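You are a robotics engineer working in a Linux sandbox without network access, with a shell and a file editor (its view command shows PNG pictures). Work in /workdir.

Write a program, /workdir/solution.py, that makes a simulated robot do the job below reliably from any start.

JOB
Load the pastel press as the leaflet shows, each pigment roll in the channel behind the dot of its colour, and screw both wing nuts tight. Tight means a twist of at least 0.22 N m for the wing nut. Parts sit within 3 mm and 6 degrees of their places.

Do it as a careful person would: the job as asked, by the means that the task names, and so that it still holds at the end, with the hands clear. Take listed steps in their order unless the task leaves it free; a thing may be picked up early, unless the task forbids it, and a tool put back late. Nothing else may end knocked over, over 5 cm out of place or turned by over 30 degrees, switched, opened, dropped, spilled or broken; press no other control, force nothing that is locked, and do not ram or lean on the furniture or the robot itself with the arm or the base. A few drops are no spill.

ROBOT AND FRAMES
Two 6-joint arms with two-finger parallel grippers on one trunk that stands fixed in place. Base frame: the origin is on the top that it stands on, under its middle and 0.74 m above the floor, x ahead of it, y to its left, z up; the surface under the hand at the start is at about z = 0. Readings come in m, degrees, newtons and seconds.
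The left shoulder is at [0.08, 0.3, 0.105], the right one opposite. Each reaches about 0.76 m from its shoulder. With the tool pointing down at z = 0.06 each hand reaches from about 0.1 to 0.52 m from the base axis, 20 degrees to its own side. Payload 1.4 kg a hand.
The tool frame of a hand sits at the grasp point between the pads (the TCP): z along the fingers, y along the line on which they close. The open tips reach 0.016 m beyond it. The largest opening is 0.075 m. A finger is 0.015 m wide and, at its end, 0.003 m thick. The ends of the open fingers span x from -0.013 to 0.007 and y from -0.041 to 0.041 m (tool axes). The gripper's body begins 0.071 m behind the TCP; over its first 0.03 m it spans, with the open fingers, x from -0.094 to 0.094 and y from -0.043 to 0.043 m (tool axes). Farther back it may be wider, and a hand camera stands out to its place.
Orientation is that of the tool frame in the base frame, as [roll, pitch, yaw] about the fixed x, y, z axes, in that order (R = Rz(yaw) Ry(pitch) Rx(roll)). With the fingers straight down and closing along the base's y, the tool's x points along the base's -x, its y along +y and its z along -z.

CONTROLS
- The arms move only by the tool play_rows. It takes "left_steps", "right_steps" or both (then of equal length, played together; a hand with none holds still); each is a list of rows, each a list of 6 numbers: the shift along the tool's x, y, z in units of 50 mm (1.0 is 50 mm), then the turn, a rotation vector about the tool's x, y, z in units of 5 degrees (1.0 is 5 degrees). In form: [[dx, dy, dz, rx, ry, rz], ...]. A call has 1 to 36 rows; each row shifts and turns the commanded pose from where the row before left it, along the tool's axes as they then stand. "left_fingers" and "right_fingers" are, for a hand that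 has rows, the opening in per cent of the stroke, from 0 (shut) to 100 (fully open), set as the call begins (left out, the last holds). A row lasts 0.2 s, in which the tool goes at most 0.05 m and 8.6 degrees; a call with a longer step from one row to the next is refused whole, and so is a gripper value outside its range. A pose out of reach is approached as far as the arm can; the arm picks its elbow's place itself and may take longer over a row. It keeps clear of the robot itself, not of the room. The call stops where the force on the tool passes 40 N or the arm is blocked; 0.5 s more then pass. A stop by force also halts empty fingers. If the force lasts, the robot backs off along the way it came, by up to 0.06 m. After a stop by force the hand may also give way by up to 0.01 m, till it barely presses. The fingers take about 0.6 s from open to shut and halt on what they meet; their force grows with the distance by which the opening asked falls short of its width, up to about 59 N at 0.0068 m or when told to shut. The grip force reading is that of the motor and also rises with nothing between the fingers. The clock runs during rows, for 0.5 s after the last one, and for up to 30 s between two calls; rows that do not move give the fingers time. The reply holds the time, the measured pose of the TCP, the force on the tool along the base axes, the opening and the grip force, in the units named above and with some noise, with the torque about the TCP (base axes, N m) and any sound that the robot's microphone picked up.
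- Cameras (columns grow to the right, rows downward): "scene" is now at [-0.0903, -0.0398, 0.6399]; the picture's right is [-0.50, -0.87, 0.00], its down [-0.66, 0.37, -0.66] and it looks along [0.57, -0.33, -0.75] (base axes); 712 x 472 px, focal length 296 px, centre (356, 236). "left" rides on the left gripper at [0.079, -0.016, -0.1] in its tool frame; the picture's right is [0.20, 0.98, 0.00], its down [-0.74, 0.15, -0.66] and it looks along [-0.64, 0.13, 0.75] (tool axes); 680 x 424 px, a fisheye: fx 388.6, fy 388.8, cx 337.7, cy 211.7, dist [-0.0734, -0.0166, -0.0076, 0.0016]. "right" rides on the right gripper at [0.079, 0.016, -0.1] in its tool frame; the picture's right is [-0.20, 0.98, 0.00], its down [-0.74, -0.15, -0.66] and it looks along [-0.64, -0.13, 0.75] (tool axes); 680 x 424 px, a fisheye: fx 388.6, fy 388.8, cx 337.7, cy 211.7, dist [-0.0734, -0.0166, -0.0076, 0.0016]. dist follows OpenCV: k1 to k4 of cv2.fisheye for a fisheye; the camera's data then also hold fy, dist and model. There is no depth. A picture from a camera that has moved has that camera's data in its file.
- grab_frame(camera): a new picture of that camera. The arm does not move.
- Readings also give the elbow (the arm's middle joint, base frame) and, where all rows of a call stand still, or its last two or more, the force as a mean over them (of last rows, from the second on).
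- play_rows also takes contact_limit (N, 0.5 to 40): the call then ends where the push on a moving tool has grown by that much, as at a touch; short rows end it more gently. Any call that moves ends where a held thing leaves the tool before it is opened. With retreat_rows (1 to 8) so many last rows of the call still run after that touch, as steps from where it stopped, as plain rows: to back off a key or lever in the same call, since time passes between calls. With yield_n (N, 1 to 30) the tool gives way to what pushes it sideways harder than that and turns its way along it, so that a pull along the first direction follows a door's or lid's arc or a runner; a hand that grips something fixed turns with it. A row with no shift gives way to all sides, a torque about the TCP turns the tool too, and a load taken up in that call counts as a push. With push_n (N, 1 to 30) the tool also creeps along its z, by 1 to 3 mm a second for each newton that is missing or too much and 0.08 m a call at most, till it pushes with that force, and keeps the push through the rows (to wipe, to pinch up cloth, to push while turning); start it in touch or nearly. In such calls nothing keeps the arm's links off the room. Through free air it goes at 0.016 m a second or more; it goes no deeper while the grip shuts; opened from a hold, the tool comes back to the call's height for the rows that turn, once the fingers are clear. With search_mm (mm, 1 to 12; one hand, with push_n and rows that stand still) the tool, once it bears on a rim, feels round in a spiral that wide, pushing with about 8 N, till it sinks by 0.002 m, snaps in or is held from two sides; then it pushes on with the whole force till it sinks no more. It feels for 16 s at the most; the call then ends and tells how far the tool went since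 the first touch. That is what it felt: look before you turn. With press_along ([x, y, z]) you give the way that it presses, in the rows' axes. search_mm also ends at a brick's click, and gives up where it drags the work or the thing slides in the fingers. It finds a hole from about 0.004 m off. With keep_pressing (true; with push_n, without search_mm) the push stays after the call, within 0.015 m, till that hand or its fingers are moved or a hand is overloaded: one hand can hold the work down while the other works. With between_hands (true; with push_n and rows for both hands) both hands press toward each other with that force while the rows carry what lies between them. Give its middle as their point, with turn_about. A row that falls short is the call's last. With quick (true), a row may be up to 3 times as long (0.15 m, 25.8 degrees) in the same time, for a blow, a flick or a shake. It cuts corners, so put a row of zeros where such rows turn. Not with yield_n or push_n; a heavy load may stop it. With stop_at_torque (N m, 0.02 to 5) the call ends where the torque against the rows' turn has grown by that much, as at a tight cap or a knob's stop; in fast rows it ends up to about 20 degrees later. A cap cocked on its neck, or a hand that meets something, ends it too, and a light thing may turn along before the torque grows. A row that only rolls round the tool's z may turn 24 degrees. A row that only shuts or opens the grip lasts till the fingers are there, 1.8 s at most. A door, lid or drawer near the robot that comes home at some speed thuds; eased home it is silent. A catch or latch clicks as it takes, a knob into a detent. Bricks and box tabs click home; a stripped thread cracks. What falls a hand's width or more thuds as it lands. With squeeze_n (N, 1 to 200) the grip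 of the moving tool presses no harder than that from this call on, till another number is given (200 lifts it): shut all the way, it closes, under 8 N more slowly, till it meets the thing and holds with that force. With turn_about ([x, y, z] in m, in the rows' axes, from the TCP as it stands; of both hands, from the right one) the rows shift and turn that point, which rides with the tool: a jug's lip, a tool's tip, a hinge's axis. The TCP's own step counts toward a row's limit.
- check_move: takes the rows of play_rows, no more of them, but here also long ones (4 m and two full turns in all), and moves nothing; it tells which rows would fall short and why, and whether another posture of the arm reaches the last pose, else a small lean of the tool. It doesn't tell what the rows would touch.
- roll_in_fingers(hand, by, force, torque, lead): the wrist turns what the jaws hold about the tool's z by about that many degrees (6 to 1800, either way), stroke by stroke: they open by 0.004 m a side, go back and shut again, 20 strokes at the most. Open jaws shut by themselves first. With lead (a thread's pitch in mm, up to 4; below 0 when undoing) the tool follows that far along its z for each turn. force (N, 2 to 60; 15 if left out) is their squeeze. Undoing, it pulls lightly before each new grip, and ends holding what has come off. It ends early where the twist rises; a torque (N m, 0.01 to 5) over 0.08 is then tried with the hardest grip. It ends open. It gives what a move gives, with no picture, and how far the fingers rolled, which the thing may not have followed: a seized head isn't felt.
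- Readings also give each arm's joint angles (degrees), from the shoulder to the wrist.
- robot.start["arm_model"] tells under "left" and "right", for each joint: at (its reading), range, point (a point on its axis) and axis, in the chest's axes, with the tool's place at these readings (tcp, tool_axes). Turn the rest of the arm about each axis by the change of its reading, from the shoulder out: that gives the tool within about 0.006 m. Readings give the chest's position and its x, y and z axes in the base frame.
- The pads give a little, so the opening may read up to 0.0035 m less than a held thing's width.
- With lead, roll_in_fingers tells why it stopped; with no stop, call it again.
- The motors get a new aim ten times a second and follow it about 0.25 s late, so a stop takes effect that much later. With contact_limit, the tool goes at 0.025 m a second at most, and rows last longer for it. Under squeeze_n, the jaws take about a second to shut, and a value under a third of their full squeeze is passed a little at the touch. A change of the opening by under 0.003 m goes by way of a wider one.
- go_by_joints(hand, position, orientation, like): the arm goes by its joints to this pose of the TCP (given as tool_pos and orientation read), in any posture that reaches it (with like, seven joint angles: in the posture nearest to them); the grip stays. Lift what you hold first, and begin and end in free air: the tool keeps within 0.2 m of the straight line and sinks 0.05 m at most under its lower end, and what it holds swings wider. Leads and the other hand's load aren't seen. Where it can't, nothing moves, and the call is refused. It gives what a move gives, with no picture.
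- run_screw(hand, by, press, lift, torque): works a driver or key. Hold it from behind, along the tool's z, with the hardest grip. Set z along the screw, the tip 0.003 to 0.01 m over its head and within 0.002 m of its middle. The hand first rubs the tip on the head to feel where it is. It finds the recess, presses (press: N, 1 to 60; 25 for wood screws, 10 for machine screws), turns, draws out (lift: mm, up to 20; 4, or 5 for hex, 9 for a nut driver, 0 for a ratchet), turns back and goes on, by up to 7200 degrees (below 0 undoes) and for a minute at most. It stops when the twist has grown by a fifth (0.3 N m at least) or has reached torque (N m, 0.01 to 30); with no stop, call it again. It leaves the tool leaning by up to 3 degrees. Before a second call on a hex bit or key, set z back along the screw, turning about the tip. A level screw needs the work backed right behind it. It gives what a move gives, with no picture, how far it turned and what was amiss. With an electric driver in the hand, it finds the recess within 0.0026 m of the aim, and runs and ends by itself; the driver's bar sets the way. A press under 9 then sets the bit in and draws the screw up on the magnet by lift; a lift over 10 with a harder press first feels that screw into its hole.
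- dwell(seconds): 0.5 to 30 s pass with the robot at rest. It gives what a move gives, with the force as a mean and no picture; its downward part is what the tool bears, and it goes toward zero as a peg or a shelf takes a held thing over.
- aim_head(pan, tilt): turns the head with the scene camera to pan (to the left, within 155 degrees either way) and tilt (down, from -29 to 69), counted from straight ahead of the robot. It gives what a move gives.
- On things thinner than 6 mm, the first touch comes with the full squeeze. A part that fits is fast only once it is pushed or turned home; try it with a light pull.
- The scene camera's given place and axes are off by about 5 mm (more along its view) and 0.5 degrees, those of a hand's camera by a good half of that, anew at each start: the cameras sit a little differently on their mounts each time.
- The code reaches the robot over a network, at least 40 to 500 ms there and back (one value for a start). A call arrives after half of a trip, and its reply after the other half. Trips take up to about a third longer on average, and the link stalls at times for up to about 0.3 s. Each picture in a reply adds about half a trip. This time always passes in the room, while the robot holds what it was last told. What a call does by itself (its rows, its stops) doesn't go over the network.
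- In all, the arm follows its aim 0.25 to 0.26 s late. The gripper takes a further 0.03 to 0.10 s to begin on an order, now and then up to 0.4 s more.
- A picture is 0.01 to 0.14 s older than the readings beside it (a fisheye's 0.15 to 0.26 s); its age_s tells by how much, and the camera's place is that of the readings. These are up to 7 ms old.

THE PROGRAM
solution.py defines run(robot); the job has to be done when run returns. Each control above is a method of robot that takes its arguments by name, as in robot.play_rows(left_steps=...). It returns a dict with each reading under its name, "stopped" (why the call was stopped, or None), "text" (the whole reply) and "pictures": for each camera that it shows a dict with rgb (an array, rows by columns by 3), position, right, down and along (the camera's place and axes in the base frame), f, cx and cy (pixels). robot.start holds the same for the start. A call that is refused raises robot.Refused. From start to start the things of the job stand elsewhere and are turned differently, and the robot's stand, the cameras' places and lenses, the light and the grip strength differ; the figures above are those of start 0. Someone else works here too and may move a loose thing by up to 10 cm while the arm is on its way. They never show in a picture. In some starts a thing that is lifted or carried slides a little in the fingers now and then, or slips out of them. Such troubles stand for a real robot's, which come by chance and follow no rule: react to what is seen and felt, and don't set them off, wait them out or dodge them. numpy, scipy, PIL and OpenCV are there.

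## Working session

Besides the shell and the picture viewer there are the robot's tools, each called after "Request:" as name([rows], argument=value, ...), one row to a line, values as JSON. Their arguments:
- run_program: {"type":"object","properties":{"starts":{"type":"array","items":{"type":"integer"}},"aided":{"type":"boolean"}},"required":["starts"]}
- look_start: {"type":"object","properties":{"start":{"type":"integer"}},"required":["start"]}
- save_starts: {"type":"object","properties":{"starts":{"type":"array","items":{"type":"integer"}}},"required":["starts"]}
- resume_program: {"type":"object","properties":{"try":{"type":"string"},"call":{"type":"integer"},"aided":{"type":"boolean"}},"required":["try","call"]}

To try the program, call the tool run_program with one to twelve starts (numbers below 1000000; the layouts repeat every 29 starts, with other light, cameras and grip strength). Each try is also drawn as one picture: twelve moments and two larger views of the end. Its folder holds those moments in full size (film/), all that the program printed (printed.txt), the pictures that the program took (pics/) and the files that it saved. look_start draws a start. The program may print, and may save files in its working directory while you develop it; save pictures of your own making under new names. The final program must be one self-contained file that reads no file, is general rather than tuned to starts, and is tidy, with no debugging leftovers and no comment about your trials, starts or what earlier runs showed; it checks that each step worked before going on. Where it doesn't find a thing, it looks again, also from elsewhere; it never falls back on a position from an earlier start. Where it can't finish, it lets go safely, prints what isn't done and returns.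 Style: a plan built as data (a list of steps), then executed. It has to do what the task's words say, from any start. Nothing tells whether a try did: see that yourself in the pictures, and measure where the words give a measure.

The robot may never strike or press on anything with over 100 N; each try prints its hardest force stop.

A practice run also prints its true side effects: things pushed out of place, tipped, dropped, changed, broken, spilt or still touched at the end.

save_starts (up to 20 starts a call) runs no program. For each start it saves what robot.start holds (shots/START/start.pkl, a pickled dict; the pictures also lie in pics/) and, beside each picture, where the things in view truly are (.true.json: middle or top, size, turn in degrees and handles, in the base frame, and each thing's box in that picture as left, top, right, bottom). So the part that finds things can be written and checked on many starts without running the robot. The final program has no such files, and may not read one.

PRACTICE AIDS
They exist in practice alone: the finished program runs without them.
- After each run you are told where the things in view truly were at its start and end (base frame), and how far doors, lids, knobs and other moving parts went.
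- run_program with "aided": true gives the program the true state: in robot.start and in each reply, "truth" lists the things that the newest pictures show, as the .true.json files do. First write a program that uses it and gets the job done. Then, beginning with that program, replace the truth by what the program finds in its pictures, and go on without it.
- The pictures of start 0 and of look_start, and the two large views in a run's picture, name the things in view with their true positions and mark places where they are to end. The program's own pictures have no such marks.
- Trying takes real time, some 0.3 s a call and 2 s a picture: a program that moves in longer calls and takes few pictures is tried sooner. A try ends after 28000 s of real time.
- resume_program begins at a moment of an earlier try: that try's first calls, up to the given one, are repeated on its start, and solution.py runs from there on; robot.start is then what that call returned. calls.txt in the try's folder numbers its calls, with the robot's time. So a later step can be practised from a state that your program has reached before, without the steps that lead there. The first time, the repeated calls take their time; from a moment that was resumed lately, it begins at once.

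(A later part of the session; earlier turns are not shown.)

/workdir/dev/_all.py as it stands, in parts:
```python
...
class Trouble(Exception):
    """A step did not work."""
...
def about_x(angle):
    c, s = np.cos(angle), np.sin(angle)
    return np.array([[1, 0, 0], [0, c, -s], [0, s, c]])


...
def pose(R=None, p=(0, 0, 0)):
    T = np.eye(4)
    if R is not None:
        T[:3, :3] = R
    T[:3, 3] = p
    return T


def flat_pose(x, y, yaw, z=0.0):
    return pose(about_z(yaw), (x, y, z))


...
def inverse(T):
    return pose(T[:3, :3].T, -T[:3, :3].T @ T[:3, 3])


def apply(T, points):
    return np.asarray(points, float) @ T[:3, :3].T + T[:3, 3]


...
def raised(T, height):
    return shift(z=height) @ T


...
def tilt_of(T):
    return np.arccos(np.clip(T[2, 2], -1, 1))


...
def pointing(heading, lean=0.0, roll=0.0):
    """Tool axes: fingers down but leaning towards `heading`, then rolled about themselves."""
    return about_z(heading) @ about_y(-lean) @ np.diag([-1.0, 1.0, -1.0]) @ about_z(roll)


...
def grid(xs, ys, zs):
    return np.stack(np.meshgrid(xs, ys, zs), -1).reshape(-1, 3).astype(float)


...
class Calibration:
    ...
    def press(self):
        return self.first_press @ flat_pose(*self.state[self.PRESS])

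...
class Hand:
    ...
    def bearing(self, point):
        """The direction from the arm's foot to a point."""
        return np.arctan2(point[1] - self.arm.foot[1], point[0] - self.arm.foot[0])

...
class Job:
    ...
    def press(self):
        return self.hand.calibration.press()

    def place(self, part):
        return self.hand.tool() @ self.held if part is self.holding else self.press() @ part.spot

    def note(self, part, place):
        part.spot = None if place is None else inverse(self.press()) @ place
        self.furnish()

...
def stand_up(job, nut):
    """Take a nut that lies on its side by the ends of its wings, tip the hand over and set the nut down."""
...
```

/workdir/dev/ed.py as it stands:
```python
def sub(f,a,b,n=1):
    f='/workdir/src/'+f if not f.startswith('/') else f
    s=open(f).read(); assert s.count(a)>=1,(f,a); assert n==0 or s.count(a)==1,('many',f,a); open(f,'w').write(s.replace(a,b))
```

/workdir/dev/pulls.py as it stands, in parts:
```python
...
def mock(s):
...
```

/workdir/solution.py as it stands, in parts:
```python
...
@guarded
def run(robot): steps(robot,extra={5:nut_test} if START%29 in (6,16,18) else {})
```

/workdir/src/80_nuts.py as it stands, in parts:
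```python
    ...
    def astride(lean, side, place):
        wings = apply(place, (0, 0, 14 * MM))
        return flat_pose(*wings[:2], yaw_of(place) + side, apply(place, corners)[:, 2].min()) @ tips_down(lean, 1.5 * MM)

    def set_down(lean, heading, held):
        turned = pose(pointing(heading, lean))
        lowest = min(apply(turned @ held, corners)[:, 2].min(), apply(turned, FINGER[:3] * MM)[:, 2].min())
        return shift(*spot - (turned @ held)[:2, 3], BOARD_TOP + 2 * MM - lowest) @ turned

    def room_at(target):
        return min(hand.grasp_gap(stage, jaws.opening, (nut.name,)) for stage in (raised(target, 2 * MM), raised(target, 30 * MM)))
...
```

```bash
cd /workdir; cat src/80_nuts.py src/90_plan.py; cat dev/dv.py dev/pulls.py dev/ed.py dev/dbg.py dev/zoom.py
```

```text
# ---------------------------------------------------------------------------------------- nuts

PITCH = 1.25 * MM
OVER_WINGS = 28 * MM          # the fingertips pass over the wings this much higher than they grip
ROUND_WINGS = 55 * MM         # and clear them at this opening
WING_PLAY = 21 * DEG          # with the hub between the pads, the wings meet them at this angle
WRIST = 10.0                  # N m that the wrist gives for each radian by which it trails
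SNUG, TIGHT = 0.35, 0.6       # N m: what a grip on the wings' ends can give, and what is aimed at


def on_stud(job, end, heading, height):
    """The place of a level nut on the axis of the stud at one end of the press."""
    return flat_pose(*apply(job.press(), (end * STUD_X, 0, 0))[:2], heading, height)


def turning_ranges(job, nut, end, heights):
    """The runs of headings over which the hand can work a nut, as (lean, lowest, highest); the handiest first."""
    hand, ranges = job.hand, []
    headings = hand.bearing(on_stud(job, end, 0, 0)[:3, 3]) + np.arange(-90, 91, 5) * DEG
    for lean in np.arange(15, 61, 5) * DEG:
        def free(heading):
            targets = (on_stud(job, end, heading, height) @ tips_down(lean, 3 * MM) for height in heights)
            return all(hand.grasp_gap(target, ROUND_WINGS, (nut.name, ("stud", end))) > 6 * MM for target in targets)
        runs = [list(run) for ok, run in groupby(headings, free) if ok]
        ranges += [(lean, run[0], run[-1]) for run in runs if len(run) > 3]
    return sorted(ranges, key=lambda run: abs(run[0] - 30 * DEG) - min(run[2] - run[1], 160 * DEG))


def best_stroke(nut_yaw, ranges):
    """The stroke that turns a nut farthest: lean, first and last heading, and how the wings stand to the first.

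    Fingers that close with the wings about along them take the hub; with the wings about across
    they take the wings' ends. In between they would wedge, or turn the nut back.
    """
    options = []
    for rank, (lean, low, high) in enumerate(ranges):
        for first in np.arange(high, low + 9 * DEG, -2.5 * DEG):
            wings = (nut_yaw - first + 15 * DEG) % np.pi - 15 * DEG
            if wings < 55 * DEG or abs(wings - np.pi / 2) < 15 * DEG:
                gain = first - low + (max(0, wings - WING_PLAY) if wings < 55 * DEG else 0)
                options.append((gain - 2 * DEG * rank, lean, first, low, wings))
    if not options:
        raise Trouble("the hand cannot get a grip on a wing nut")
    return max(options)[1:]


def see_on_stud(job, nut, end):
    """Measure how a nut on a stud is turned and how high it sits."""
    view, before = job.look(), job.place(nut)
    job.screen(view, nut)
    places = [on_stud(job, end, yaw_of(before) + turn, before[2, 3]) for turn in np.arange(4) * np.pi / 4]
    fit = best_fit(search_edges(view, nut_outline, place, spread([1.2, 1.2, 1.5], [0.5, 0.5, 20]), 300, 2) for place in places)
    DEV(job, view, "on stud", [(nut_outline, fit.place)], fit=fit, now=untwist(inverse(levelled(before)) @ fit.place), z=fit.place[2, 3] / MM, yaw=yaw_of(fit.place) / DEG % 180)
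    if not nut.shows_in(fit):
        nut.fitted = False
        raise Trouble(f"the {nut.name} does not show on its stud")
    job.note(nut, on_stud(job, end, yaw_of(fit.place), fit.place[2, 3]))


def free_spot(job, part):
    """A place on the board, within easy reach and near a part, that has room round it."""
    points = apply(job.press(), grid(np.arange(-330, 331, 15), np.arange(-105, 106, 15), 20) * MM)
    room = job.room.gaps(np.column_stack([points, np.zeros(len(points))]), ("table", "board", part.name))
    out, away = (np.linalg.norm(points[:, :2] - point[:2], axis=1) for point in (job.hand.arm.foot, job.place(part)[:3, 3]))
    return points[np.argmax(np.minimum(room, 50 * MM) - 0.5 * np.maximum(0, np.abs(out - 0.33) - 0.07) - 0.05 * away), :2]


def stand_up(job, nut):
    """Take a nut that lies on its side by the ends of its wings, tip the hand over and set the nut down."""
    hand, jaws, spot = job.hand, nut.BY_WING_ENDS, free_spot(job, nut)
    corners, leans = np.vstack(NUT_BODIES) * MM, np.arange(-40, 51, 5) * DEG

    def astride(lean, side, place):
        wings = apply(place, (0, 0, 14 * MM))
        return flat_pose(*wings[:2], yaw_of(place) + side, apply(place, corners)[:, 2].min()) @ tips_down(lean, 1.5 * MM)

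    def set_down(lean, heading, held):
        turned = pose(pointing(heading, lean))
        lowest = min(apply(turned @ held, corners)[:, 2].min(), apply(turned, FINGER[:3] * MM)[:, 2].min())
        return shift(*spot - (turned @ held)[:2, 3], BOARD_TOP + 2 * MM - lowest) @ turned

    def room_at(target):
        return min(hand.grasp_gap(stage, jaws.opening, (nut.name,)) for stage in (raised(target, 2 * MM), raised(target, 30 * MM)))
    options = []
    for lean, side in ((lean, side) for lean in leans for side in (-np.pi / 2, np.pi / 2)):
        grasp = astride(lean, side, job.place(nut))
        room, held = room_at(grasp), inverse(grasp) @ job.place(nut)
        for last_lean, swing in grid(leans, np.arange(-90, 91, 45) * DEG, 0)[:, :2] if room > -8 * MM else ():
            target = set_down(last_lean, hand.bearing(spot) + swing, held)
            tilt = tilt_of(target @ held)
            if tilt < tilt_of(job.place(nut)) - 20 * DEG:
                merit = min(room, room_at(target), 8 * MM) / MM - max(tilt / DEG, 15) / 2 - abs(swing)
                options.append((merit, tilt, lean, side, last_lean, swing))
    if not options or max(options)[0] < -100:
        raise Trouble(f"the {nut.name} lies where it cannot be stood up")
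    merit, tilt, lean, side, last_lean, swing = max(options)
    DEV(job, None, "stand up", merit=merit, tilt=tilt / DEG, lean=lean / DEG, last=last_lean / DEG, swing=swing / DEG, spot_xy=spot)
    pick(job, nut, partial(astride, lean, side), (45 * MM, 22 * MM), jaws)
    target = set_down(last_lean, hand.bearing(spot) + swing, job.held)
    hand.go(raised(target, 25 * MM), margin=15 * MM)
    DEV(job, hand.look(), "tipped nut", [(nut_outline, job.place(nut))])
    hand.move(raised(target, -2 * MM), 3 * MM, free=False)
    let_go(job, 66 * MM)
    job.note(nut, flat_pose(*spot, yaw_of(job.place(nut)), BOARD_TOP))


def start_nut(job, nut, end):
    """Pick up a nut, set it on a stud and give it its first turn."""
    hand = job.hand
    ranges = turning_ranges(job, nut, end, (STUD_TOP - 8 * MM, STUD_TOP + 15 * MM))
    if not ranges:
        raise Trouble("the stud is out of the arm's reach")
    options = [(*clearest_grasp(job, nut, [tips_down(lean, 2 * MM)]), low, high) for lean, low, high in ranges]
    merit, grasp, low, high = max(options, key=lambda option: min(option[0], 5 * MM))
    DEV(job, None, "nut plan", merit=merit / MM, lean=180 - tilt_of(grasp) / DEG, span=(high - low) / DEG)
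    job.note(nut, job.place(nut) @ flat_pose(0, 0, np.pi * (grasp[0, 2] < 0)))
    grasp = flat_pose(0, 0, np.pi * (grasp[0, 2] < 0)) @ grasp
    pick(job, nut, lambda place: levelled(place) @ grasp, (45 * MM, 22 * MM), nut.JAWS)
    check_hold(job, hand.look())

    def at(heading, height, aside=(0, 0)):
        return on_stud(job, end, heading, STUD_TOP + height) @ shift(*aside) @ inverse(job.held)
    hand.go(hand.above(at(high, 0), 25 * MM), margin=15 * MM)
    check_hold(job, job.look())
    hand.move(at(high, 8 * MM), 5 * MM)
    for aside in np.array([(0, 0), (0, 0), (1.5, 0), (-1.5, 0), (0, 1.5), (0, -1.5), (3, 0), (-3, 0)]) * MM:
        check_hold(job, job.look())
        hand.arrive(at(high, 3 * MM, aside), 0.5 * MM, job.held[:3, 3])
        hand.move(at(high, -10 * MM, aside), 1.5 * MM, free=False)
        DEV(job, None, "nut down", now=untwist(inverse(on_stud(job, end, high, STUD_TOP)) @ job.place(nut)), F=hand.force())
        if job.place(nut)[2, 3] < STUD_TOP - 2.5 * MM:
            break
        hand.move(at(high, 8 * MM), 3 * MM, free=False)
    else:
        raise Trouble(f"the {nut.name} does not go onto its stud")
    path = [hand.arm.solve(at(heading, -10 * MM))[0] for heading in np.linspace(high, low, 2 + int((high - low) / (6 * DEG)))]
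    job.release()
    nut.fitted = True
    hand.run(path, free=False)
    job.note(nut, on_stud(job, end, low, STUD_TOP - 4.5 * MM))
    let_go(job, ROUND_WINGS, OVER_WINGS)


def stroke(job, nut, end, ranges):
    """Grip a nut afresh and turn it on; gives the twist that it took."""
    hand = job.hand

    def at(heading):
        return on_stud(job, end, heading, max(job.place(nut)[2, 3], NUT_SEAT)) @ tips_down(lean, 3 * MM)

    def turn(headings, **options):
        try:
            hand.run([hand.arm.solve(at(heading))[0] for heading in headings], free=False, **options)
        except Stop as stop:
            if "torque" not in str(stop):
                raise
            return headings[-1] + wrap(yaw_of(hand.tool() @ inverse(at(headings[-1])))), 0.0
        return headings[-1], -WRIST * hand.miss(at(headings[-1]))[5]
    lean, first, low, wings = best_stroke(yaw_of(job.place(nut)), ranges)
    hand.go(hand.above(at(first), OVER_WINGS), ROUND_WINGS, 8 * MM)
    see_on_stud(job, nut, end)
    lean, first, low, wings = best_stroke(yaw_of(job.place(nut)), ranges)
    if np.abs(hand.miss(at(first))[3:]).max() > 8 * DEG:
        hand.go(hand.above(at(first), OVER_WINGS), ROUND_WINGS, 8 * MM)
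    hand.move(at(first), 7 * MM, free=False)
    by_hub = wings < 55 * DEG
    sweep = np.linspace(first, low, 2 + int((first - low) / (7.5 * DEG)))
    heading, twist_now = turn([first] * 2 + list(sweep), opening=0, stop_at_torque=SNUG)
    DEV(job, None, "   swept", left=(heading - low) / DEG, twist=twist_now, T=hand.torque()[2], opening=hand.opening() / MM)
    while heading > low + 2 * DEG and twist_now < (TIGHT if by_hub else SNUG):
        heading, twist_now = turn(np.linspace(heading, max(low, heading - (6 if twist_now > 0.2 else 9) * DEG), 3)[1:])
        DEV(job, None, "   turn", left=(heading - low) / DEG, twist=twist_now, T=hand.torque()[2], opening=hand.opening() / MM)
    wings = WING_PLAY if by_hub and twist_now > 0.2 else min(wings, WING_PLAY) if by_hub else wings
    job.note(nut, on_stud(job, end, heading + wings, job.place(nut)[2, 3] - PITCH * (first - heading) / (2 * np.pi)))
    DEV(job, None, "stroke", lean=lean / DEG, wings=wings / DEG, turned=(first - heading) / DEG, twist=twist_now)
    let_go(job, ROUND_WINGS, OVER_WINGS)
    return twist_now


def tighten(job, nut, end):
    """Turn a nut on, stroke by stroke, till it is down and tight."""
    ranges, snug = turning_ranges(job, nut, end, (NUT_SEAT + 2 * MM, STUD_TOP + 10 * MM)), 0
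    DEV(job, None, "ranges", ranges=np.array([(lean, high - low) for lean, low, high in ranges[:4]]) / DEG)
    for _ in range(100):
        twist_now = stroke(job, nut, end, ranges)
        snug += twist_now > SNUG
        if twist_now > TIGHT or snug > 2:
            see_on_stud(job, nut, end)
            if job.place(nut)[2, 3] > NUT_SEAT + 2.5 * MM:
                raise Trouble(f"the {nut.name} binds before it is down")
            return
    raise Trouble(f"the {nut.name} does not come tight")


def fit_nut(job, nut, far):
    """Screw a nut tight on the stud that is farther from the arm, or on the nearer one."""
    end = int(np.sign(np.cos(yaw_of(job.press()) - job.hand.bearing(job.press()[:3, 3])))) * (1 if far else -1)
    bearing = job.hand.bearing(on_stud(job, end, 0, 0)[:3, 3])
    make_way(job, [on_stud(job, end, bearing + turn, NUT_SEAT) @ tips_down(40 * DEG, 0) for turn in (-20 * DEG, 0, 20 * DEG)])
    for _ in range(5):
        if nut.fitted:
            return tighten(job, nut, end)
        locate(job, nut)
        if tilt_of(job.place(nut)) > 40 * DEG:
            stand_up(job, nut)
        elif np.linalg.norm((job.place(nut) - on_stud(job, end, 0, 0))[:2, 3]) < 6 * MM:
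            nut.fitted = True
        else:
            start_nut(job, nut, end)
    raise Trouble(f"the {nut.name} does not stay upright")


# ---------------------------------------------------------------------------------------- plan

ATTEMPTS = 5


def recover(job):
    """After a step has failed: put back what is still in the fingers, and draw the hand clear."""
    hand, part = job.hand, job.holding
    if hand is None:
        return
    if job.still_holds():
        back = job.press() @ job.taken_at
        hand.move(hand.above(hand.tool(), 60 * MM), 6 * MM, free=False)
        hand.go(hand.above(back, 30 * MM), margin=15 * MM)
        hand.move(back, 4 * MM, free=False)
    elif part is not None:
        fallen = levelled(job.place(part))
        job.release()
        job.note(part, raised(fallen, BOARD_TOP - part.low[2] * MM - fallen[2, 3]))
    let_go(job, min(OPEN, max(hand.opening() + 15 * MM, ROUND_WINGS)), 45 * MM)


def park(job):
    job.hand.grip(OPEN)
    job.hand.run(job.hand.route(job.hand.lifted(job.hand.joints(), 0.22), 15 * MM))


def plan(job):
    first, second = job.nuts
    return [
        ("find the press", find_press),
        ("find the leaflet", locate_leaflet),
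        ("calibrate the hand", calibrate),
        ("read the dots", read_dots),
        ("look over the parts", survey),
        ("set the lower mould on the studs", fit_mould, job.lower),
        ("lay the first roll", lay_roll),
        ("lay the second roll", lay_roll),
        ("lay the third roll", lay_roll),
        ("check the rolls", check_rolls),
        ("set the upper mould on the studs", fit_mould, job.upper),
        ("screw the far wing nut tight", fit_nut, first, True),
        ("screw the near wing nut tight", fit_nut, second, False),
        ("try the far wing nut again", fit_nut, first, True),
        ("try the near wing nut again", fit_nut, second, False),
        ("take the hand away", park),
    ]


def carry_out(job, name, step, *arguments):
    """Do one step, trying again after a failure; tells whether it worked."""
    for _ in range(ATTEMPTS):
        try:
            step(job, *arguments)
            return True
        except (Trouble, job.robot.Refused) as trouble:
            print(f"{name}: {trouble}")
            DEV(job, None, "TROUBLE", why=f"{name}: {trouble}")
        for _ in range(2):
            try:
                recover(job)
                break
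            except (Trouble, job.robot.Refused) as trouble:
                print(f"while drawing back: {trouble}")
                DEV(job, None, "TROUBLE", why=f"recover: {trouble}")
    return False


def run(robot):
    job = Job(robot)
    steps = plan(job)
    for index, step in enumerate(steps):
        if not carry_out(job, *step):
            print("Not done: " + "; ".join(name for name, *_ in steps[index:]))
            return
    print("The press is loaded and both wing nuts are tight.")
"""dev helpers"""
import sys,glob,pickle,json,os
sys.path.insert(0,'/workdir/dev')
from crop import crop,tile
def source(): return ''.join(open(f).read() for f in sorted(glob.glob('/workdir/src/*.py')))
exec(compile(source(),'/workdir/dev/_all.py','exec'))
open('/workdir/dev/_all.py','w').write(source())
def DEV(*a,**k): pass
np.set_printoptions(suppress=True,linewidth=200,precision=2)
def draw(view,items,k=2,margin=15,gamma=.7,full=False,text=None):
    im=cv2.resize((255*(view.rgb[...,::-1]/255.)**gamma).astype(np.uint8),None,fx=k,fy=k,interpolation=cv2.INTER_CUBIC); A=[]
    for (shape,place),col in zip(items,[(255,0,255),(0,255,0),(0,128,255),(255,255,0)]*5):
        _,uv,_,_=seen_edges(view,shape,place); A.append(uv)
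        for u in uv: cv2.circle(im,tuple(((u+.5)*k).astype(int)),1,col,-1)
    uv=np.vstack(A) if A else []
    if not full and len(uv):
        lo=(np.clip(uv.min(0)-margin,0,[view.width,view.height])*k).astype(int); hi=(np.clip(uv.max(0)+margin,0,[view.width,view.height])*k).astype(int)
        im=im[lo[1]:hi[1],lo[0]:hi[0]].copy()
    if text: cv2.putText(im,text,(3,13),0,0.45,(0,255,255),1)
    return im
def start_of(s): return pickle.load(open(f'/workdir/shots/{s}/start.pkl','rb'))
def truth_of(s):
    T={}
    for c in ['scene','left','right']:
        for t in json.load(open(f'/workdir/shots/{s}/pics/000_{c}.true.json'))['things']: T[(t['name'],tuple(t['centre']))]=t
    return list(T.values())
def six(T): u=untwist(T); return np.r_[u[:3]/MM,u[3:]/DEG]
from lab import *
def mock(s):
    st=start_of(s); T=truth_of(s); b=[t for t in T if t['name']=='press work board']
    b=b[0] if b else dict(centre=[.45,-.257,.011],yaw=135)
    class R: start=st; n=0; truth={}
    job=Job(R); press=flat_pose(*b['centre'][:2],b['yaw']*DEG); job.hand=Hand(R,'left' if press[1,3]>0 else 'right',job.room,press)
    k=0
    for t in T:
        P=flat_pose(*t['centre'][:2],t['yaw']*DEG,t['centre'][2])
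        if t['name']=='leaflet': job.leaflet=job.first_leaflet=inverse(press)@flat_pose(*t['centre'][:2],t['yaw']*DEG)@shift(0,-.0965)
        for p in job.parts:
            if NAMES[p.name]==t['name'] and p.spot is None: p.spot=inverse(press)@P@shift(*-p.middle); break
    job.furnish(); return job
if __name__=='__main__':
  dv.DEV=lambda *a,**k:None
  ims=[]
  for s in eval(sys.argv[1]):
    job=mock(s); hand=job.hand; foot=hand.arm.foot; im=np.full((380,380,3),255,np.uint8); k=620; c=apply(job.press(),(-.15,0,0))
    def px(p): return (int(190-(p[1]-c[1])*k),int(190-(p[0]-c[0])*k))
    def box(P,a,b,col,w=1): cv2.polylines(im,[np.array([px(p) for p in apply(P,[(-a,-b,0),(a,-b,0),(a,b,0),(-a,b,0)])])],True,col,w,cv2.LINE_AA)
    for r in (.5,.6,.7): cv2.circle(im,px(foot),int(r*k),(200,200,200),1)
    box(job.press(),.38,.15,(0,0,0)); box(job.press()@shift(0,-.006),.111,.061,(0,0,0)); line=f'{s:2d}'
    for m,col in ((job.lower,(0,160,0)),(job.upper,(160,0,160))):
        t0=time.time(); G=mould_grasps(job,m); box(job.place(m),.083,.029,col,2); line+=f' | {m.name[:5]} {len(G)} grasps:'
        for n in range(4):
            g=grasp_for(job,m,job.place(m),G)
            if g is not None: line+=f" grasp lean {np.arccos(-g[2,2])/DEG:.0f} sheet {hand.gap(facing_out(hand,job.place(m))@g,OPEN,[x for x in job.room.boxes if x not in LEAFLET])/MM:.0f}"; break
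            try: hook,st=plan_pull(job,m,G); axes=st[0][1]; place=st[-1][0]; poses=[hook_pose(hand,apply(p,hook),a) for p,a in st]
            except Trouble as e: line+=' '+str(e); break
            line+=f' pull {len(poses)-1}cm h{abs(hook[0])/MM:.0f} {(axes/DEG).round().astype(int)} sheet {min(hand.gap(p,0,[x for x in job.room.boxes if x not in LEAFLET]) for p in poses)/MM:.0f}'; job.note(m,place); box(place,.083,.029,col); cv2.polylines(im,[np.array([px(apply(p,HOOK)) for p in poses])],False,(0,0,255),1,cv2.LINE_AA)
        line+=f' ({time.time()-t0:.0f}s)'; job.note(m,raised(job.press(),m.seat))
    print(line,flush=True); cv2.putText(im,str(s),(5,20),0,.7,(0,0,0),2); ims.append(im)
  cv2.imwrite(sys.argv[2],tile(ims,1900))
def sub(f,a,b,n=1):
    f='/workdir/src/'+f if not f.startswith('/') else f
    s=open(f).read(); assert s.count(a)>=1,(f,a); assert n==0 or s.count(a)==1,('many',f,a); open(f,'w').write(s.replace(a,b))
import sys,glob,cv2,numpy as np
sys.path.insert(0,'/workdir/dev')
from crop import tile
# dbg.py glob scale [x0 y0 x1 y1 in original px]
fs=sum([sorted(glob.glob(g)) for g in sys.argv[1].split(',')],[]); k=float(sys.argv[2]); L=[]
for f in fs:
    im=cv2.imread(f); s=im.shape[1]/680
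    if len(sys.argv)>3: x0,y0,x1,y1=[int(float(a)*s) for a in sys.argv[3:7]]; im=im[y0:y1,x0:x1]
    im=cv2.resize(im,None,fx=k/s,fy=k/s,interpolation=cv2.INTER_AREA if k<s else cv2.INTER_CUBIC); cv2.putText(im,f.split('start')[-1].replace('/dbg','').replace('/pics','')[:-4],(3,im.shape[0]-5),0,.45,(0,255,255),1); L.append(im)
cv2.imwrite('/workdir/v/a.png',tile(L,1900))
# zoom.py 'run:call,run:call' k : crop round the fitted outline
from lab import *
SH={'red':partial(roll_outline,'red'),'yellow':partial(roll_outline,'yellow'),'blue':partial(roll_outline,'blue'),'nut':nut_outline,'stud':nut_outline,'lower':lower_outline,'upper':upper_outline}
def shape_of(tag): return next((s for k,s in SH.items() if k in tag),press_outline)
def view_of(spec):
    r,c=spec.split(':'); d=glob.glob(f'/workdir/runs/{r}' if '_' in r else f'/workdir/runs/*_start{r}'); return load_view(f'{sorted(d)[-1]}/views/{int(c):04d}.pkl')
if __name__=='__main__':
    L=[]
    for spec in sys.argv[1].split(','):
        v,kw=view_of(spec); L.append(draw(v,[(shape_of(kw['tag']),p) for p in kw['items']],k=float(sys.argv[2]),margin=int(sys.argv[3]) if len(sys.argv)>3 else 20,gamma=.8,text=spec+' '+kw['tag']))
    cv2.imwrite('/workdir/v/a.png',tile(L,1900))
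```

```bash
cd /workdir/dev; cat > /tmp/su.py <<'E'
import sys; sys.path.insert(0,'/workdir/dev')
from pulls import *
def D(job,view,tag,**k): print('   ',tag,{a:np.round(b,2) for a,b in k.items()}); raise KeyError
dv.DEV=D
for s in (4,9):
  job=mock(s); nut=job.nuts[0]; print('nuts at',[job.place(n)[:3,3] for n in job.nuts], 'foot',job.hand.arm.foot)
  for m in (job.lower,job.upper): job.note(m,raised(job.press(),m.seat))
  for r in job.rolls: job.note(r,None)
  for xy in ((-.15,-.09),(.17,-.09),(0,-.1)):
    p=apply(job.press(),(*xy,0)); print(s,xy,p,np.linalg.norm(p[:2]-job.hand.arm.foot))
    for yaw in range(0,360,45):
        job.note(nut,flat_pose(*p[:2],yaw*DEG,.0188)@pose(about_x(95*DEG)))
        try: stand_up(job,nut)
        except KeyError: pass
        except Trouble as e: print('   ',yaw,e)
E
time python3 /tmp/su.py
```

```text
nuts at [array([ 0.35, -0.05,  0.01]), array([0.29, 0.02, 0.01])] foot [ 0.06 -0.3 ]
4 (-0.15, -0.09) [ 0.62 -0.3   0.  ] 0.559705827849392
    0 the first wing nut lies where it cannot be stood up
    45 the first wing nut lies where it cannot be stood up
    90 the first wing nut lies where it cannot be stood up
    135 the first wing nut lies where it cannot be stood up
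    180 the first wing nut lies where it cannot be stood up
    stand up {'merit': np.float64(-15.83), 'tilt': np.float64(45.0), 'lean': np.float64(45.0), 'last': np.float64(-5.0), 'swing': np.float64(45.0), 'spot_xy': array([ 0.44, -0.39])}
    stand up {'merit': np.float64(-28.41), 'tilt': np.float64(65.0), 'lean': np.float64(25.0), 'last': np.float64(-5.0), 'swing': np.float64(45.0), 'spot_xy': array([ 0.44, -0.39])}
    stand up {'merit': np.float64(-18.06), 'tilt': np.float64(45.0), 'lean': np.float64(45.0), 'last': np.float64(-5.0), 'swing': np.float64(45.0), 'spot_xy': array([ 0.44, -0.39])}
4 (0.17, -0.09) [ 0.39 -0.07  0.  ] 0.4032258485373537
    stand up {'merit': np.float64(-14.85), 'tilt': np.float64(45.0), 'lean': np.float64(-5.0), 'last': np.float64(45.0), 'swing': np.float64(0.0), 'spot_xy': array([ 0.39, -0.09])}
    stand up {'merit': np.float64(-6.31), 'tilt': np.float64(20.0), 'lean': np.float64(-25.0), 'last': np.float64(50.0), 'swing': np.float64(-90.0), 'spot_xy': array([ 0.39, -0.09])}
    stand up {'merit': np.float64(-14.85), 'tilt': np.float64(45.0), 'lean': np.float64(-5.0), 'last': np.float64(45.0), 'swing': np.float64(0.0), 'spot_xy': array([ 0.39, -0.09])}
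    stand up {'merit': np.float64(-17.0), 'tilt': np.float64(50.0), 'lean': np.float64(0.0), 'last': np.float64(45.0), 'swing': np.float64(0.0), 'spot_xy': array([ 0.39, -0.09])}
    stand up {'merit': np.float64(-13.33), 'tilt': np.float64(35.0), 'lean': np.float64(-10.0), 'last': np.float64(50.0), 'swing': np.float64(-90.0), 'spot_xy': array([ 0.39, -0.09])}
    stand up {'merit': np.float64(-4.95), 'tilt': np.float64(25.0), 'lean': np.float64(-25.0), 'last': np.float64(45.0), 'swing': np.float64(0.0), 'spot_xy': array([ 0.39, -0.09])}
    stand up {'merit': np.float64(-6.07), 'tilt': np.float64(25.0), 'lean': np.float64(40.0), 'last': np.float64(-30.0), 'swing': np.float64(90.0), 'spot_xy': array([ 0.39, -0.09])}
    stand up {'merit': np.float64(-6.07), 'tilt': np.float64(25.0), 'lean': np.float64(40.0), 'last': np.float64(-30.0), 'swing': np.float64(90.0), 'spot_xy': array([ 0.39, -0.09])}
4 (0, -0.1) [ 0.52 -0.19  0.  ] 0.47451208110556187
    stand up {'merit': np.float64(-15.75), 'tilt': np.float64(15.0), 'lean': np.float64(45.0), 'last': np.float64(-35.0), 'swing': np.float64(90.0), 'spot_xy': array([ 0.39, -0.09])}
    stand up {'merit': np.float64(-27.08), 'tilt': np.float64(55.0), 'lean': np.float64(10.0), 'last': np.float64(50.0), 'swing': np.float64(-90.0), 'spot_xy': array([ 0.39, -0.09])}
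    stand up {'merit': np.float64(-22.0), 'tilt': np.float64(60.0), 'lean': np.float64(10.0), 'last': np.float64(45.0), 'swing': np.float64(0.0), 'spot_xy': array([ 0.39, -0.09])}
    stand up {'merit': np.float64(-22.0), 'tilt': np.float64(60.0), 'lean': np.float64(10.0), 'last': np.float64(45.0), 'swing': np.float64(0.0), 'spot_xy': array([ 0.39, -0.09])}
    stand up {'merit': np.float64(-19.5), 'tilt': np.float64(55.0), 'lean': np.float64(5.0), 'last': np.float64(45.0), 'swing': np.float64(0.0), 'spot_xy': array([ 0.39, -0.09])}
    stand up {'merit': np.float64(-8.15), 'tilt': np.float64(15.0), 'lean': np.float64(45.0), 'last': np.float64(-35.0), 'swing': np.float64(90.0), 'spot_xy': array([ 0.39, -0.09])}
    stand up {'merit': np.float64(-15.12), 'tilt': np.float64(15.0), 'lean': np.float64(45.0), 'last': np.float64(-35.0), 'swing': np.float64(90.0), 'spot_xy': array([ 0.39, -0.09])}
    stand up {'merit': np.float64(-7.22), 'tilt': np.float64(15.0), 'lean': np.float64(45.0), 'last': np.float64(-35.0), 'swing': np.float64(90.0), 'spot_xy': array([ 0.39, -0.09])}
nuts at [array([0.33, 0.17, 0.01]), array([0.24, 0.17, 0.01])] foot [0.06 0.3 ]
9 (-0.15, -0.09) [0.7  0.18 0.  ] 0.651693493906453
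    0 the first wing nut lies where it cannot be stood up
    45 the first wing nut lies where it cannot be stood up
    90 the first wing nut lies where it cannot be stood up
    135 the first wing nut lies where it cannot be stood up
    180 the first wing nut lies where it cannot be stood up
    stand up {'merit': np.float64(-2.1), 'tilt': np.float64(10.0), 'lean': np.float64(50.0), 'last': np.float64(-35.0), 'swing': np.float64(90.0), 'spot_xy': array([0.4 , 0.19])}
    stand up {'merit': np.float64(-6.86), 'tilt': np.float64(10.0), 'lean': np.float64(45.0), 'last': np.float64(-40.0), 'swing': np.float64(90.0), 'spot_xy': array([0.4 , 0.19])}
    315 the first wing nut lies where it cannot be stood up
9 (0.17, -0.09) [0.38 0.18 0.  ] 0.34278916260582104
    stand up {'merit': np.float64(-3.15), 'tilt': np.float64(20.0), 'lean': np.float64(-25.0), 'last': np.float64(50.0), 'swing': np.float64(-45.0), 'spot_xy': array([0.38, 0.18])}
    stand up {'merit': np.float64(-13.13), 'tilt': np.float64(40.0), 'lean': np.float64(-5.0), 'last': np.float64(50.0), 'swing': np.float64(-45.0), 'spot_xy': array([0.38, 0.18])}
    stand up {'merit': np.float64(-11.76), 'tilt': np.float64(35.0), 'lean': np.float64(-10.0), 'last': np.float64(50.0), 'swing': np.float64(0.0), 'spot_xy': array([0.38, 0.18])}
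    stand up {'merit': np.float64(-3.27), 'tilt': np.float64(20.0), 'lean': np.float64(-25.0), 'last': np.float64(50.0), 'swing': np.float64(-45.0), 'spot_xy': array([0.38, 0.18])}
    stand up {'merit': np.float64(0.5), 'tilt': np.float64(15.0), 'lean': np.float64(-35.0), 'last': np.float64(45.0), 'swing': np.float64(0.0), 'spot_xy': array([0.38, 0.18])}
    stand up {'merit': np.float64(-1.07), 'tilt': np.float64(10.0), 'lean': np.float64(45.0), 'last': np.float64(-40.0), 'swing': np.float64(90.0), 'spot_xy': array([0.38, 0.18])}
    stand up {'merit': np.float64(-3.57), 'tilt': np.float64(20.0), 'lean': np.float64(35.0), 'last': np.float64(-40.0), 'swing': np.float64(90.0), 'spot_xy': array([0.38, 0.18])}
    stand up {'merit': np.float64(-1.07), 'tilt': np.float64(15.0), 'lean': np.float64(40.0), 'last': np.float64(-40.0), 'swing': np.float64(90.0), 'spot_xy': array([0.38, 0.18])}
9 (0, -0.1) [0.55 0.19 0.  ] 0.5028383537480012
    stand up {'merit': np.float64(-27.89), 'tilt': np.float64(65.0), 'lean': np.float64(-10.0), 'last': np.float64(-40.0), 'swing': np.float64(90.0), 'spot_xy': array([0.4 , 0.19])}
    45 the first wing nut lies where it cannot be stood up
    stand up {'merit': np.float64(-30.6), 'tilt': np.float64(65.0), 'lean': np.float64(20.0), 'last': np.float64(50.0), 'swing': np.float64(0.0), 'spot_xy': array([0.4 , 0.19])}
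    stand up {'merit': np.float64(-28.5), 'tilt': np.float64(65.0), 'lean': np.float64(20.0), 'last': np.float64(50.0), 'swing': np.float64(0.0), 'spot_xy': array([0.4 , 0.19])}
    stand up {'merit': np.float64(0.5), 'tilt': np.float64(15.0), 'lean': np.float64(-35.0), 'last': np.float64(45.0), 'swing': np.float64(0.0), 'spot_xy': array([0.4 , 0.19])}
    stand up {'merit': np.float64(-1.07), 'tilt': np.float64(10.0), 'lean': np.float64(45.0), 'last': np.float64(-40.0), 'swing': np.float64(90.0), 'spot_xy': array([0.4 , 0.19])}
    stand up {'merit': np.float64(-7.94), 'tilt': np.float64(15.0), 'lean': np.float64(40.0), 'last': np.float64(-40.0), 'swing': np.float64(90.0), 'spot_xy': array([0.4 , 0.19])}
    stand up {'merit': np.float64(-15.72), 'tilt': np.float64(10.0), 'lean': np.float64(45.0), 'last': np.float64(-40.0), 'swing': np.float64(90.0), 'spot_xy': array([0.4 , 0.19])}
real	0m21.301s
user	0m20.513s
sys	0m0.200s
```

```bash
cd /workdir/dev; cat > /tmp/e.py <<'E'
from ed import sub
sub('80_nuts.py','np.arange(-40, 51, 5) * DEG','np.arange(-40, 61, 5) * DEG')
sub('80_nuts.py','''    for lean, side in ((lean, side) for lean in leans for side in (-np.pi / 2, np.pi / 2)):
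        grasp = astride(lean, side, job.place(nut))
        room, held = room_at(grasp), inverse(grasp) @ job.place(nut)
        for last_lean, swing in grid(leans, np.arange(-90, 91, 45) * DEG, 0)[:, :2] if room > -8 * MM else ():
            target = set_down(last_lean, hand.bearing(spot) + swing, held)
            tilt = tilt_of(target @ held)
            if tilt < tilt_of(job.place(nut)) - 20 * DEG:
                merit = min(room, room_at(target), 8 * MM) / MM - max(tilt / DEG, 15) / 2 - abs(swing)
                options.append((merit, tilt, lean, side, last_lean, swing))
    if not options or max(options)[0] < -100:
        raise Trouble(f"the {nut.name} lies where it cannot be stood up")
''','''    ends = [(lean, swing) for lean in leans for swing in np.arange(-90, 91, 45) * DEG
            if room_at(pose(pointing(hand.bearing(spot) + swing, lean), (*spot, BOARD_TOP + 18 * MM))) > 0]
    for lean, side, askew in grid(leans, (-np.pi / 2, np.pi / 2), (0, -20 * DEG, 20 * DEG)):
        grasp = astride(lean, side + askew, job.place(nut))
        room, held = min(room_at(grasp), 6 * MM), inverse(grasp) @ job.place(nut)
        for last_lean, swing in ends if room > -8 * MM else ():
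            tilt = tilt_of(set_down(last_lean, hand.bearing(spot) + swing, held) @ held)
            merit = 2 * room / MM - max(tilt / DEG, 15) / 2 - abs(swing) - abs(askew) / DEG
            options.append((merit, tilt, lean, side + askew, last_lean, swing))
    if not options:
        raise Trouble(f"the {nut.name} lies where it cannot be stood up")
''')
E
python3 /tmp/e.py 2>&1 || PYTHONPATH=. python3 /tmp/e.py; sed -i 's/np.round(b,2) for/np.round(b).tolist() for/' /tmp/su.py; time python3 /tmp/su.py | cut -c1-120
```

```text
Traceback (most recent call last):
  File "/tmp/e.py", line 1, in <module>
    from ed import sub
ModuleNotFoundError: No module named 'ed'
nuts at [array([ 0.35, -0.05,  0.01]), array([0.29, 0.02, 0.01])] foot [ 0.06 -0.3 ]
4 (-0.15, -0.09) [ 0.62 -0.3   0.  ] 0.559705827849392
    0 the first wing nut lies where it cannot be stood up
    stand up {'merit': -28.0, 'tilt': 80.0, 'lean': 35.0, 'last': 50.0, 'swing': 0.0, 'spot_xy': [0.0, -0.0]}
    stand up {'merit': -46.0, 'tilt': 76.0, 'lean': 30.0, 'last': 50.0, 'swing': 0.0, 'spot_xy': [0.0, -0.0]}
    stand up {'merit': -28.0, 'tilt': 80.0, 'lean': 35.0, 'last': 50.0, 'swing': 0.0, 'spot_xy': [0.0, -0.0]}
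    180 the first wing nut lies where it cannot be stood up
    stand up {'merit': -13.0, 'tilt': 50.0, 'lean': 45.0, 'last': 0.0, 'swing': 0.0, 'spot_xy': [0.0, -0.0]}
    stand up {'merit': -25.0, 'tilt': 70.0, 'lean': 25.0, 'last': 0.0, 'swing': 0.0, 'spot_xy': [0.0, -0.0]}
    stand up {'merit': -15.0, 'tilt': 50.0, 'lean': 45.0, 'last': 0.0, 'swing': 0.0, 'spot_xy': [0.0, -0.0]}
4 (0.17, -0.09) [ 0.39 -0.07  0.  ] 0.4032258485373537
    stand up {'merit': -11.0, 'tilt': 45.0, 'lean': -5.0, 'last': 45.0, 'swing': 0.0, 'spot_xy': [0.0, -0.0]}
    stand up {'merit': -2.0, 'tilt': 25.0, 'lean': -25.0, 'last': 45.0, 'swing': 0.0, 'spot_xy': [0.0, -0.0]}
    stand up {'merit': -11.0, 'tilt': 45.0, 'lean': -5.0, 'last': 45.0, 'swing': 0.0, 'spot_xy': [0.0, -0.0]}
    stand up {'merit': -13.0, 'tilt': 50.0, 'lean': 0.0, 'last': 45.0, 'swing': 0.0, 'spot_xy': [0.0, -0.0]}
    stand up {'merit': -8.0, 'tilt': 40.0, 'lean': -10.0, 'last': 45.0, 'swing': 0.0, 'spot_xy': [0.0, -0.0]}
    stand up {'merit': -1.0, 'tilt': 25.0, 'lean': -25.0, 'last': 45.0, 'swing': 0.0, 'spot_xy': [0.0, -0.0]}
    stand up {'merit': -2.0, 'tilt': 25.0, 'lean': 40.0, 'last': -30.0, 'swing': 90.0, 'spot_xy': [0.0, -0.0]}
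    stand up {'merit': -2.0, 'tilt': 25.0, 'lean': 40.0, 'last': -30.0, 'swing': 90.0, 'spot_xy': [0.0, -0.0]}
4 (0, -0.1) [ 0.52 -0.19  0.  ] 0.47451208110556187
    stand up {'merit': -25.0, 'tilt': 20.0, 'lean': 45.0, 'last': -30.0, 'swing': 90.0, 'spot_xy': [0.0, -0.0]}
    stand up {'merit': -26.0, 'tilt': 60.0, 'lean': 10.0, 'last': 45.0, 'swing': 0.0, 'spot_xy': [0.0, -0.0]}
    stand up {'merit': -18.0, 'tilt': 60.0, 'lean': 10.0, 'last': 45.0, 'swing': 0.0, 'spot_xy': [0.0, -0.0]}
    stand up {'merit': -18.0, 'tilt': 60.0, 'lean': 10.0, 'last': 45.0, 'swing': 0.0, 'spot_xy': [0.0, -0.0]}
    stand up {'merit': -16.0, 'tilt': 55.0, 'lean': 5.0, 'last': 45.0, 'swing': 0.0, 'spot_xy': [0.0, -0.0]}
    stand up {'merit': -10.0, 'tilt': 20.0, 'lean': 45.0, 'last': -30.0, 'swing': 90.0, 'spot_xy': [0.0, -0.0]}
    stand up {'merit': -23.0, 'tilt': 15.0, 'lean': 50.0, 'last': -30.0, 'swing': 90.0, 'spot_xy': [0.0, -0.0]}
    stand up {'merit': -7.0, 'tilt': 25.0, 'lean': 40.0, 'last': -30.0, 'swing': 90.0, 'spot_xy': [0.0, -0.0]}
nuts at [array([0.33, 0.17, 0.01]), array([0.24, 0.17, 0.01])] foot [0.06 0.3 ]
9 (-0.15, -0.09) [0.7  0.18 0.  ] 0.651693493906453
    0 the first wing nut lies where it cannot be stood up
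    stand up {'merit': -62.0, 'tilt': 100.0, 'lean': 55.0, 'last': 50.0, 'swing': -45.0, 'spot_xy': [0.0, 0.0]}
    stand up {'merit': -74.0, 'tilt': 95.0, 'lean': 50.0, 'last': 50.0, 'swing': -45.0, 'spot_xy': [0.0, 0.0]}
    135 the first wing nut lies where it cannot be stood up
    180 the first wing nut lies where it cannot be stood up
    stand up {'merit': 3.0, 'tilt': 10.0, 'lean': 50.0, 'last': -35.0, 'swing': 90.0, 'spot_xy': [0.0, 0.0]}
    stand up {'merit': -5.0, 'tilt': 10.0, 'lean': 45.0, 'last': -40.0, 'swing': 90.0, 'spot_xy': [0.0, 0.0]}
    315 the first wing nut lies where it cannot be stood up
9 (0.17, -0.09) [0.38 0.18 0.  ] 0.34278916260582104
    stand up {'merit': 1.0, 'tilt': 20.0, 'lean': -25.0, 'last': 50.0, 'swing': -45.0, 'spot_xy': [0.0, 0.0]}
    stand up {'merit': -9.0, 'tilt': 40.0, 'lean': -5.0, 'last': 50.0, 'swing': -45.0, 'spot_xy': [0.0, 0.0]}
    stand up {'merit': -6.0, 'tilt': 35.0, 'lean': -10.0, 'last': 50.0, 'swing': -45.0, 'spot_xy': [0.0, 0.0]}
    stand up {'merit': 1.0, 'tilt': 20.0, 'lean': -25.0, 'last': 50.0, 'swing': -45.0, 'spot_xy': [0.0, 0.0]}
    stand up {'merit': 4.0, 'tilt': 15.0, 'lean': -35.0, 'last': 45.0, 'swing': 0.0, 'spot_xy': [0.0, 0.0]}
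    stand up {'merit': 3.0, 'tilt': 10.0, 'lean': 50.0, 'last': -35.0, 'swing': 90.0, 'spot_xy': [0.0, 0.0]}
    stand up {'merit': -2.0, 'tilt': 25.0, 'lean': 35.0, 'last': -35.0, 'swing': 90.0, 'spot_xy': [0.0, 0.0]}
    stand up {'merit': 1.0, 'tilt': 20.0, 'lean': -25.0, 'last': 50.0, 'swing': -45.0, 'spot_xy': [0.0, 0.0]}
9 (0, -0.1) [0.55 0.19 0.  ] 0.5028383537480012
    stand up {'merit': -22.0, 'tilt': 65.0, 'lean': -10.0, 'last': -40.0, 'swing': 90.0, 'spot_xy': [0.0, 0.0]}
    stand up {'merit': -42.0, 'tilt': 67.0, 'lean': 20.0, 'last': 50.0, 'swing': -45.0, 'spot_xy': [0.0, 0.0]}
    stand up {'merit': -29.0, 'tilt': 65.0, 'lean': 20.0, 'last': 50.0, 'swing': -45.0, 'spot_xy': [0.0, 0.0]}
    stand up {'merit': -24.0, 'tilt': 65.0, 'lean': 20.0, 'last': 50.0, 'swing': -45.0, 'spot_xy': [0.0, 0.0]}
    stand up {'merit': 4.0, 'tilt': 15.0, 'lean': -35.0, 'last': 45.0, 'swing': 0.0, 'spot_xy': [0.0, 0.0]}
    stand up {'merit': 3.0, 'tilt': 10.0, 'lean': 50.0, 'last': -35.0, 'swing': 90.0, 'spot_xy': [0.0, 0.0]}
    stand up {'merit': -7.0, 'tilt': 15.0, 'lean': 40.0, 'last': -40.0, 'swing': 90.0, 'spot_xy': [0.0, 0.0]}
    stand up {'merit': -22.0, 'tilt': 10.0, 'lean': 45.0, 'last': -40.0, 'swing': 90.0, 'spot_xy': [0.0, 0.0]}
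real	0m18.570s
user	0m18.598s
sys	0m0.102s
```

```bash
cd /workdir; sed -i 's/(6,16,18)/(6,18,20)/' solution.py; cat solution.py; cp -r src dev/src_027
```

```text
import sys; sys.path.insert(0,'/workdir/dev')
from lab import *
@guarded
def run(robot): steps(robot,extra={5:nut_test} if START%29 in (6,18,20) else {})
```

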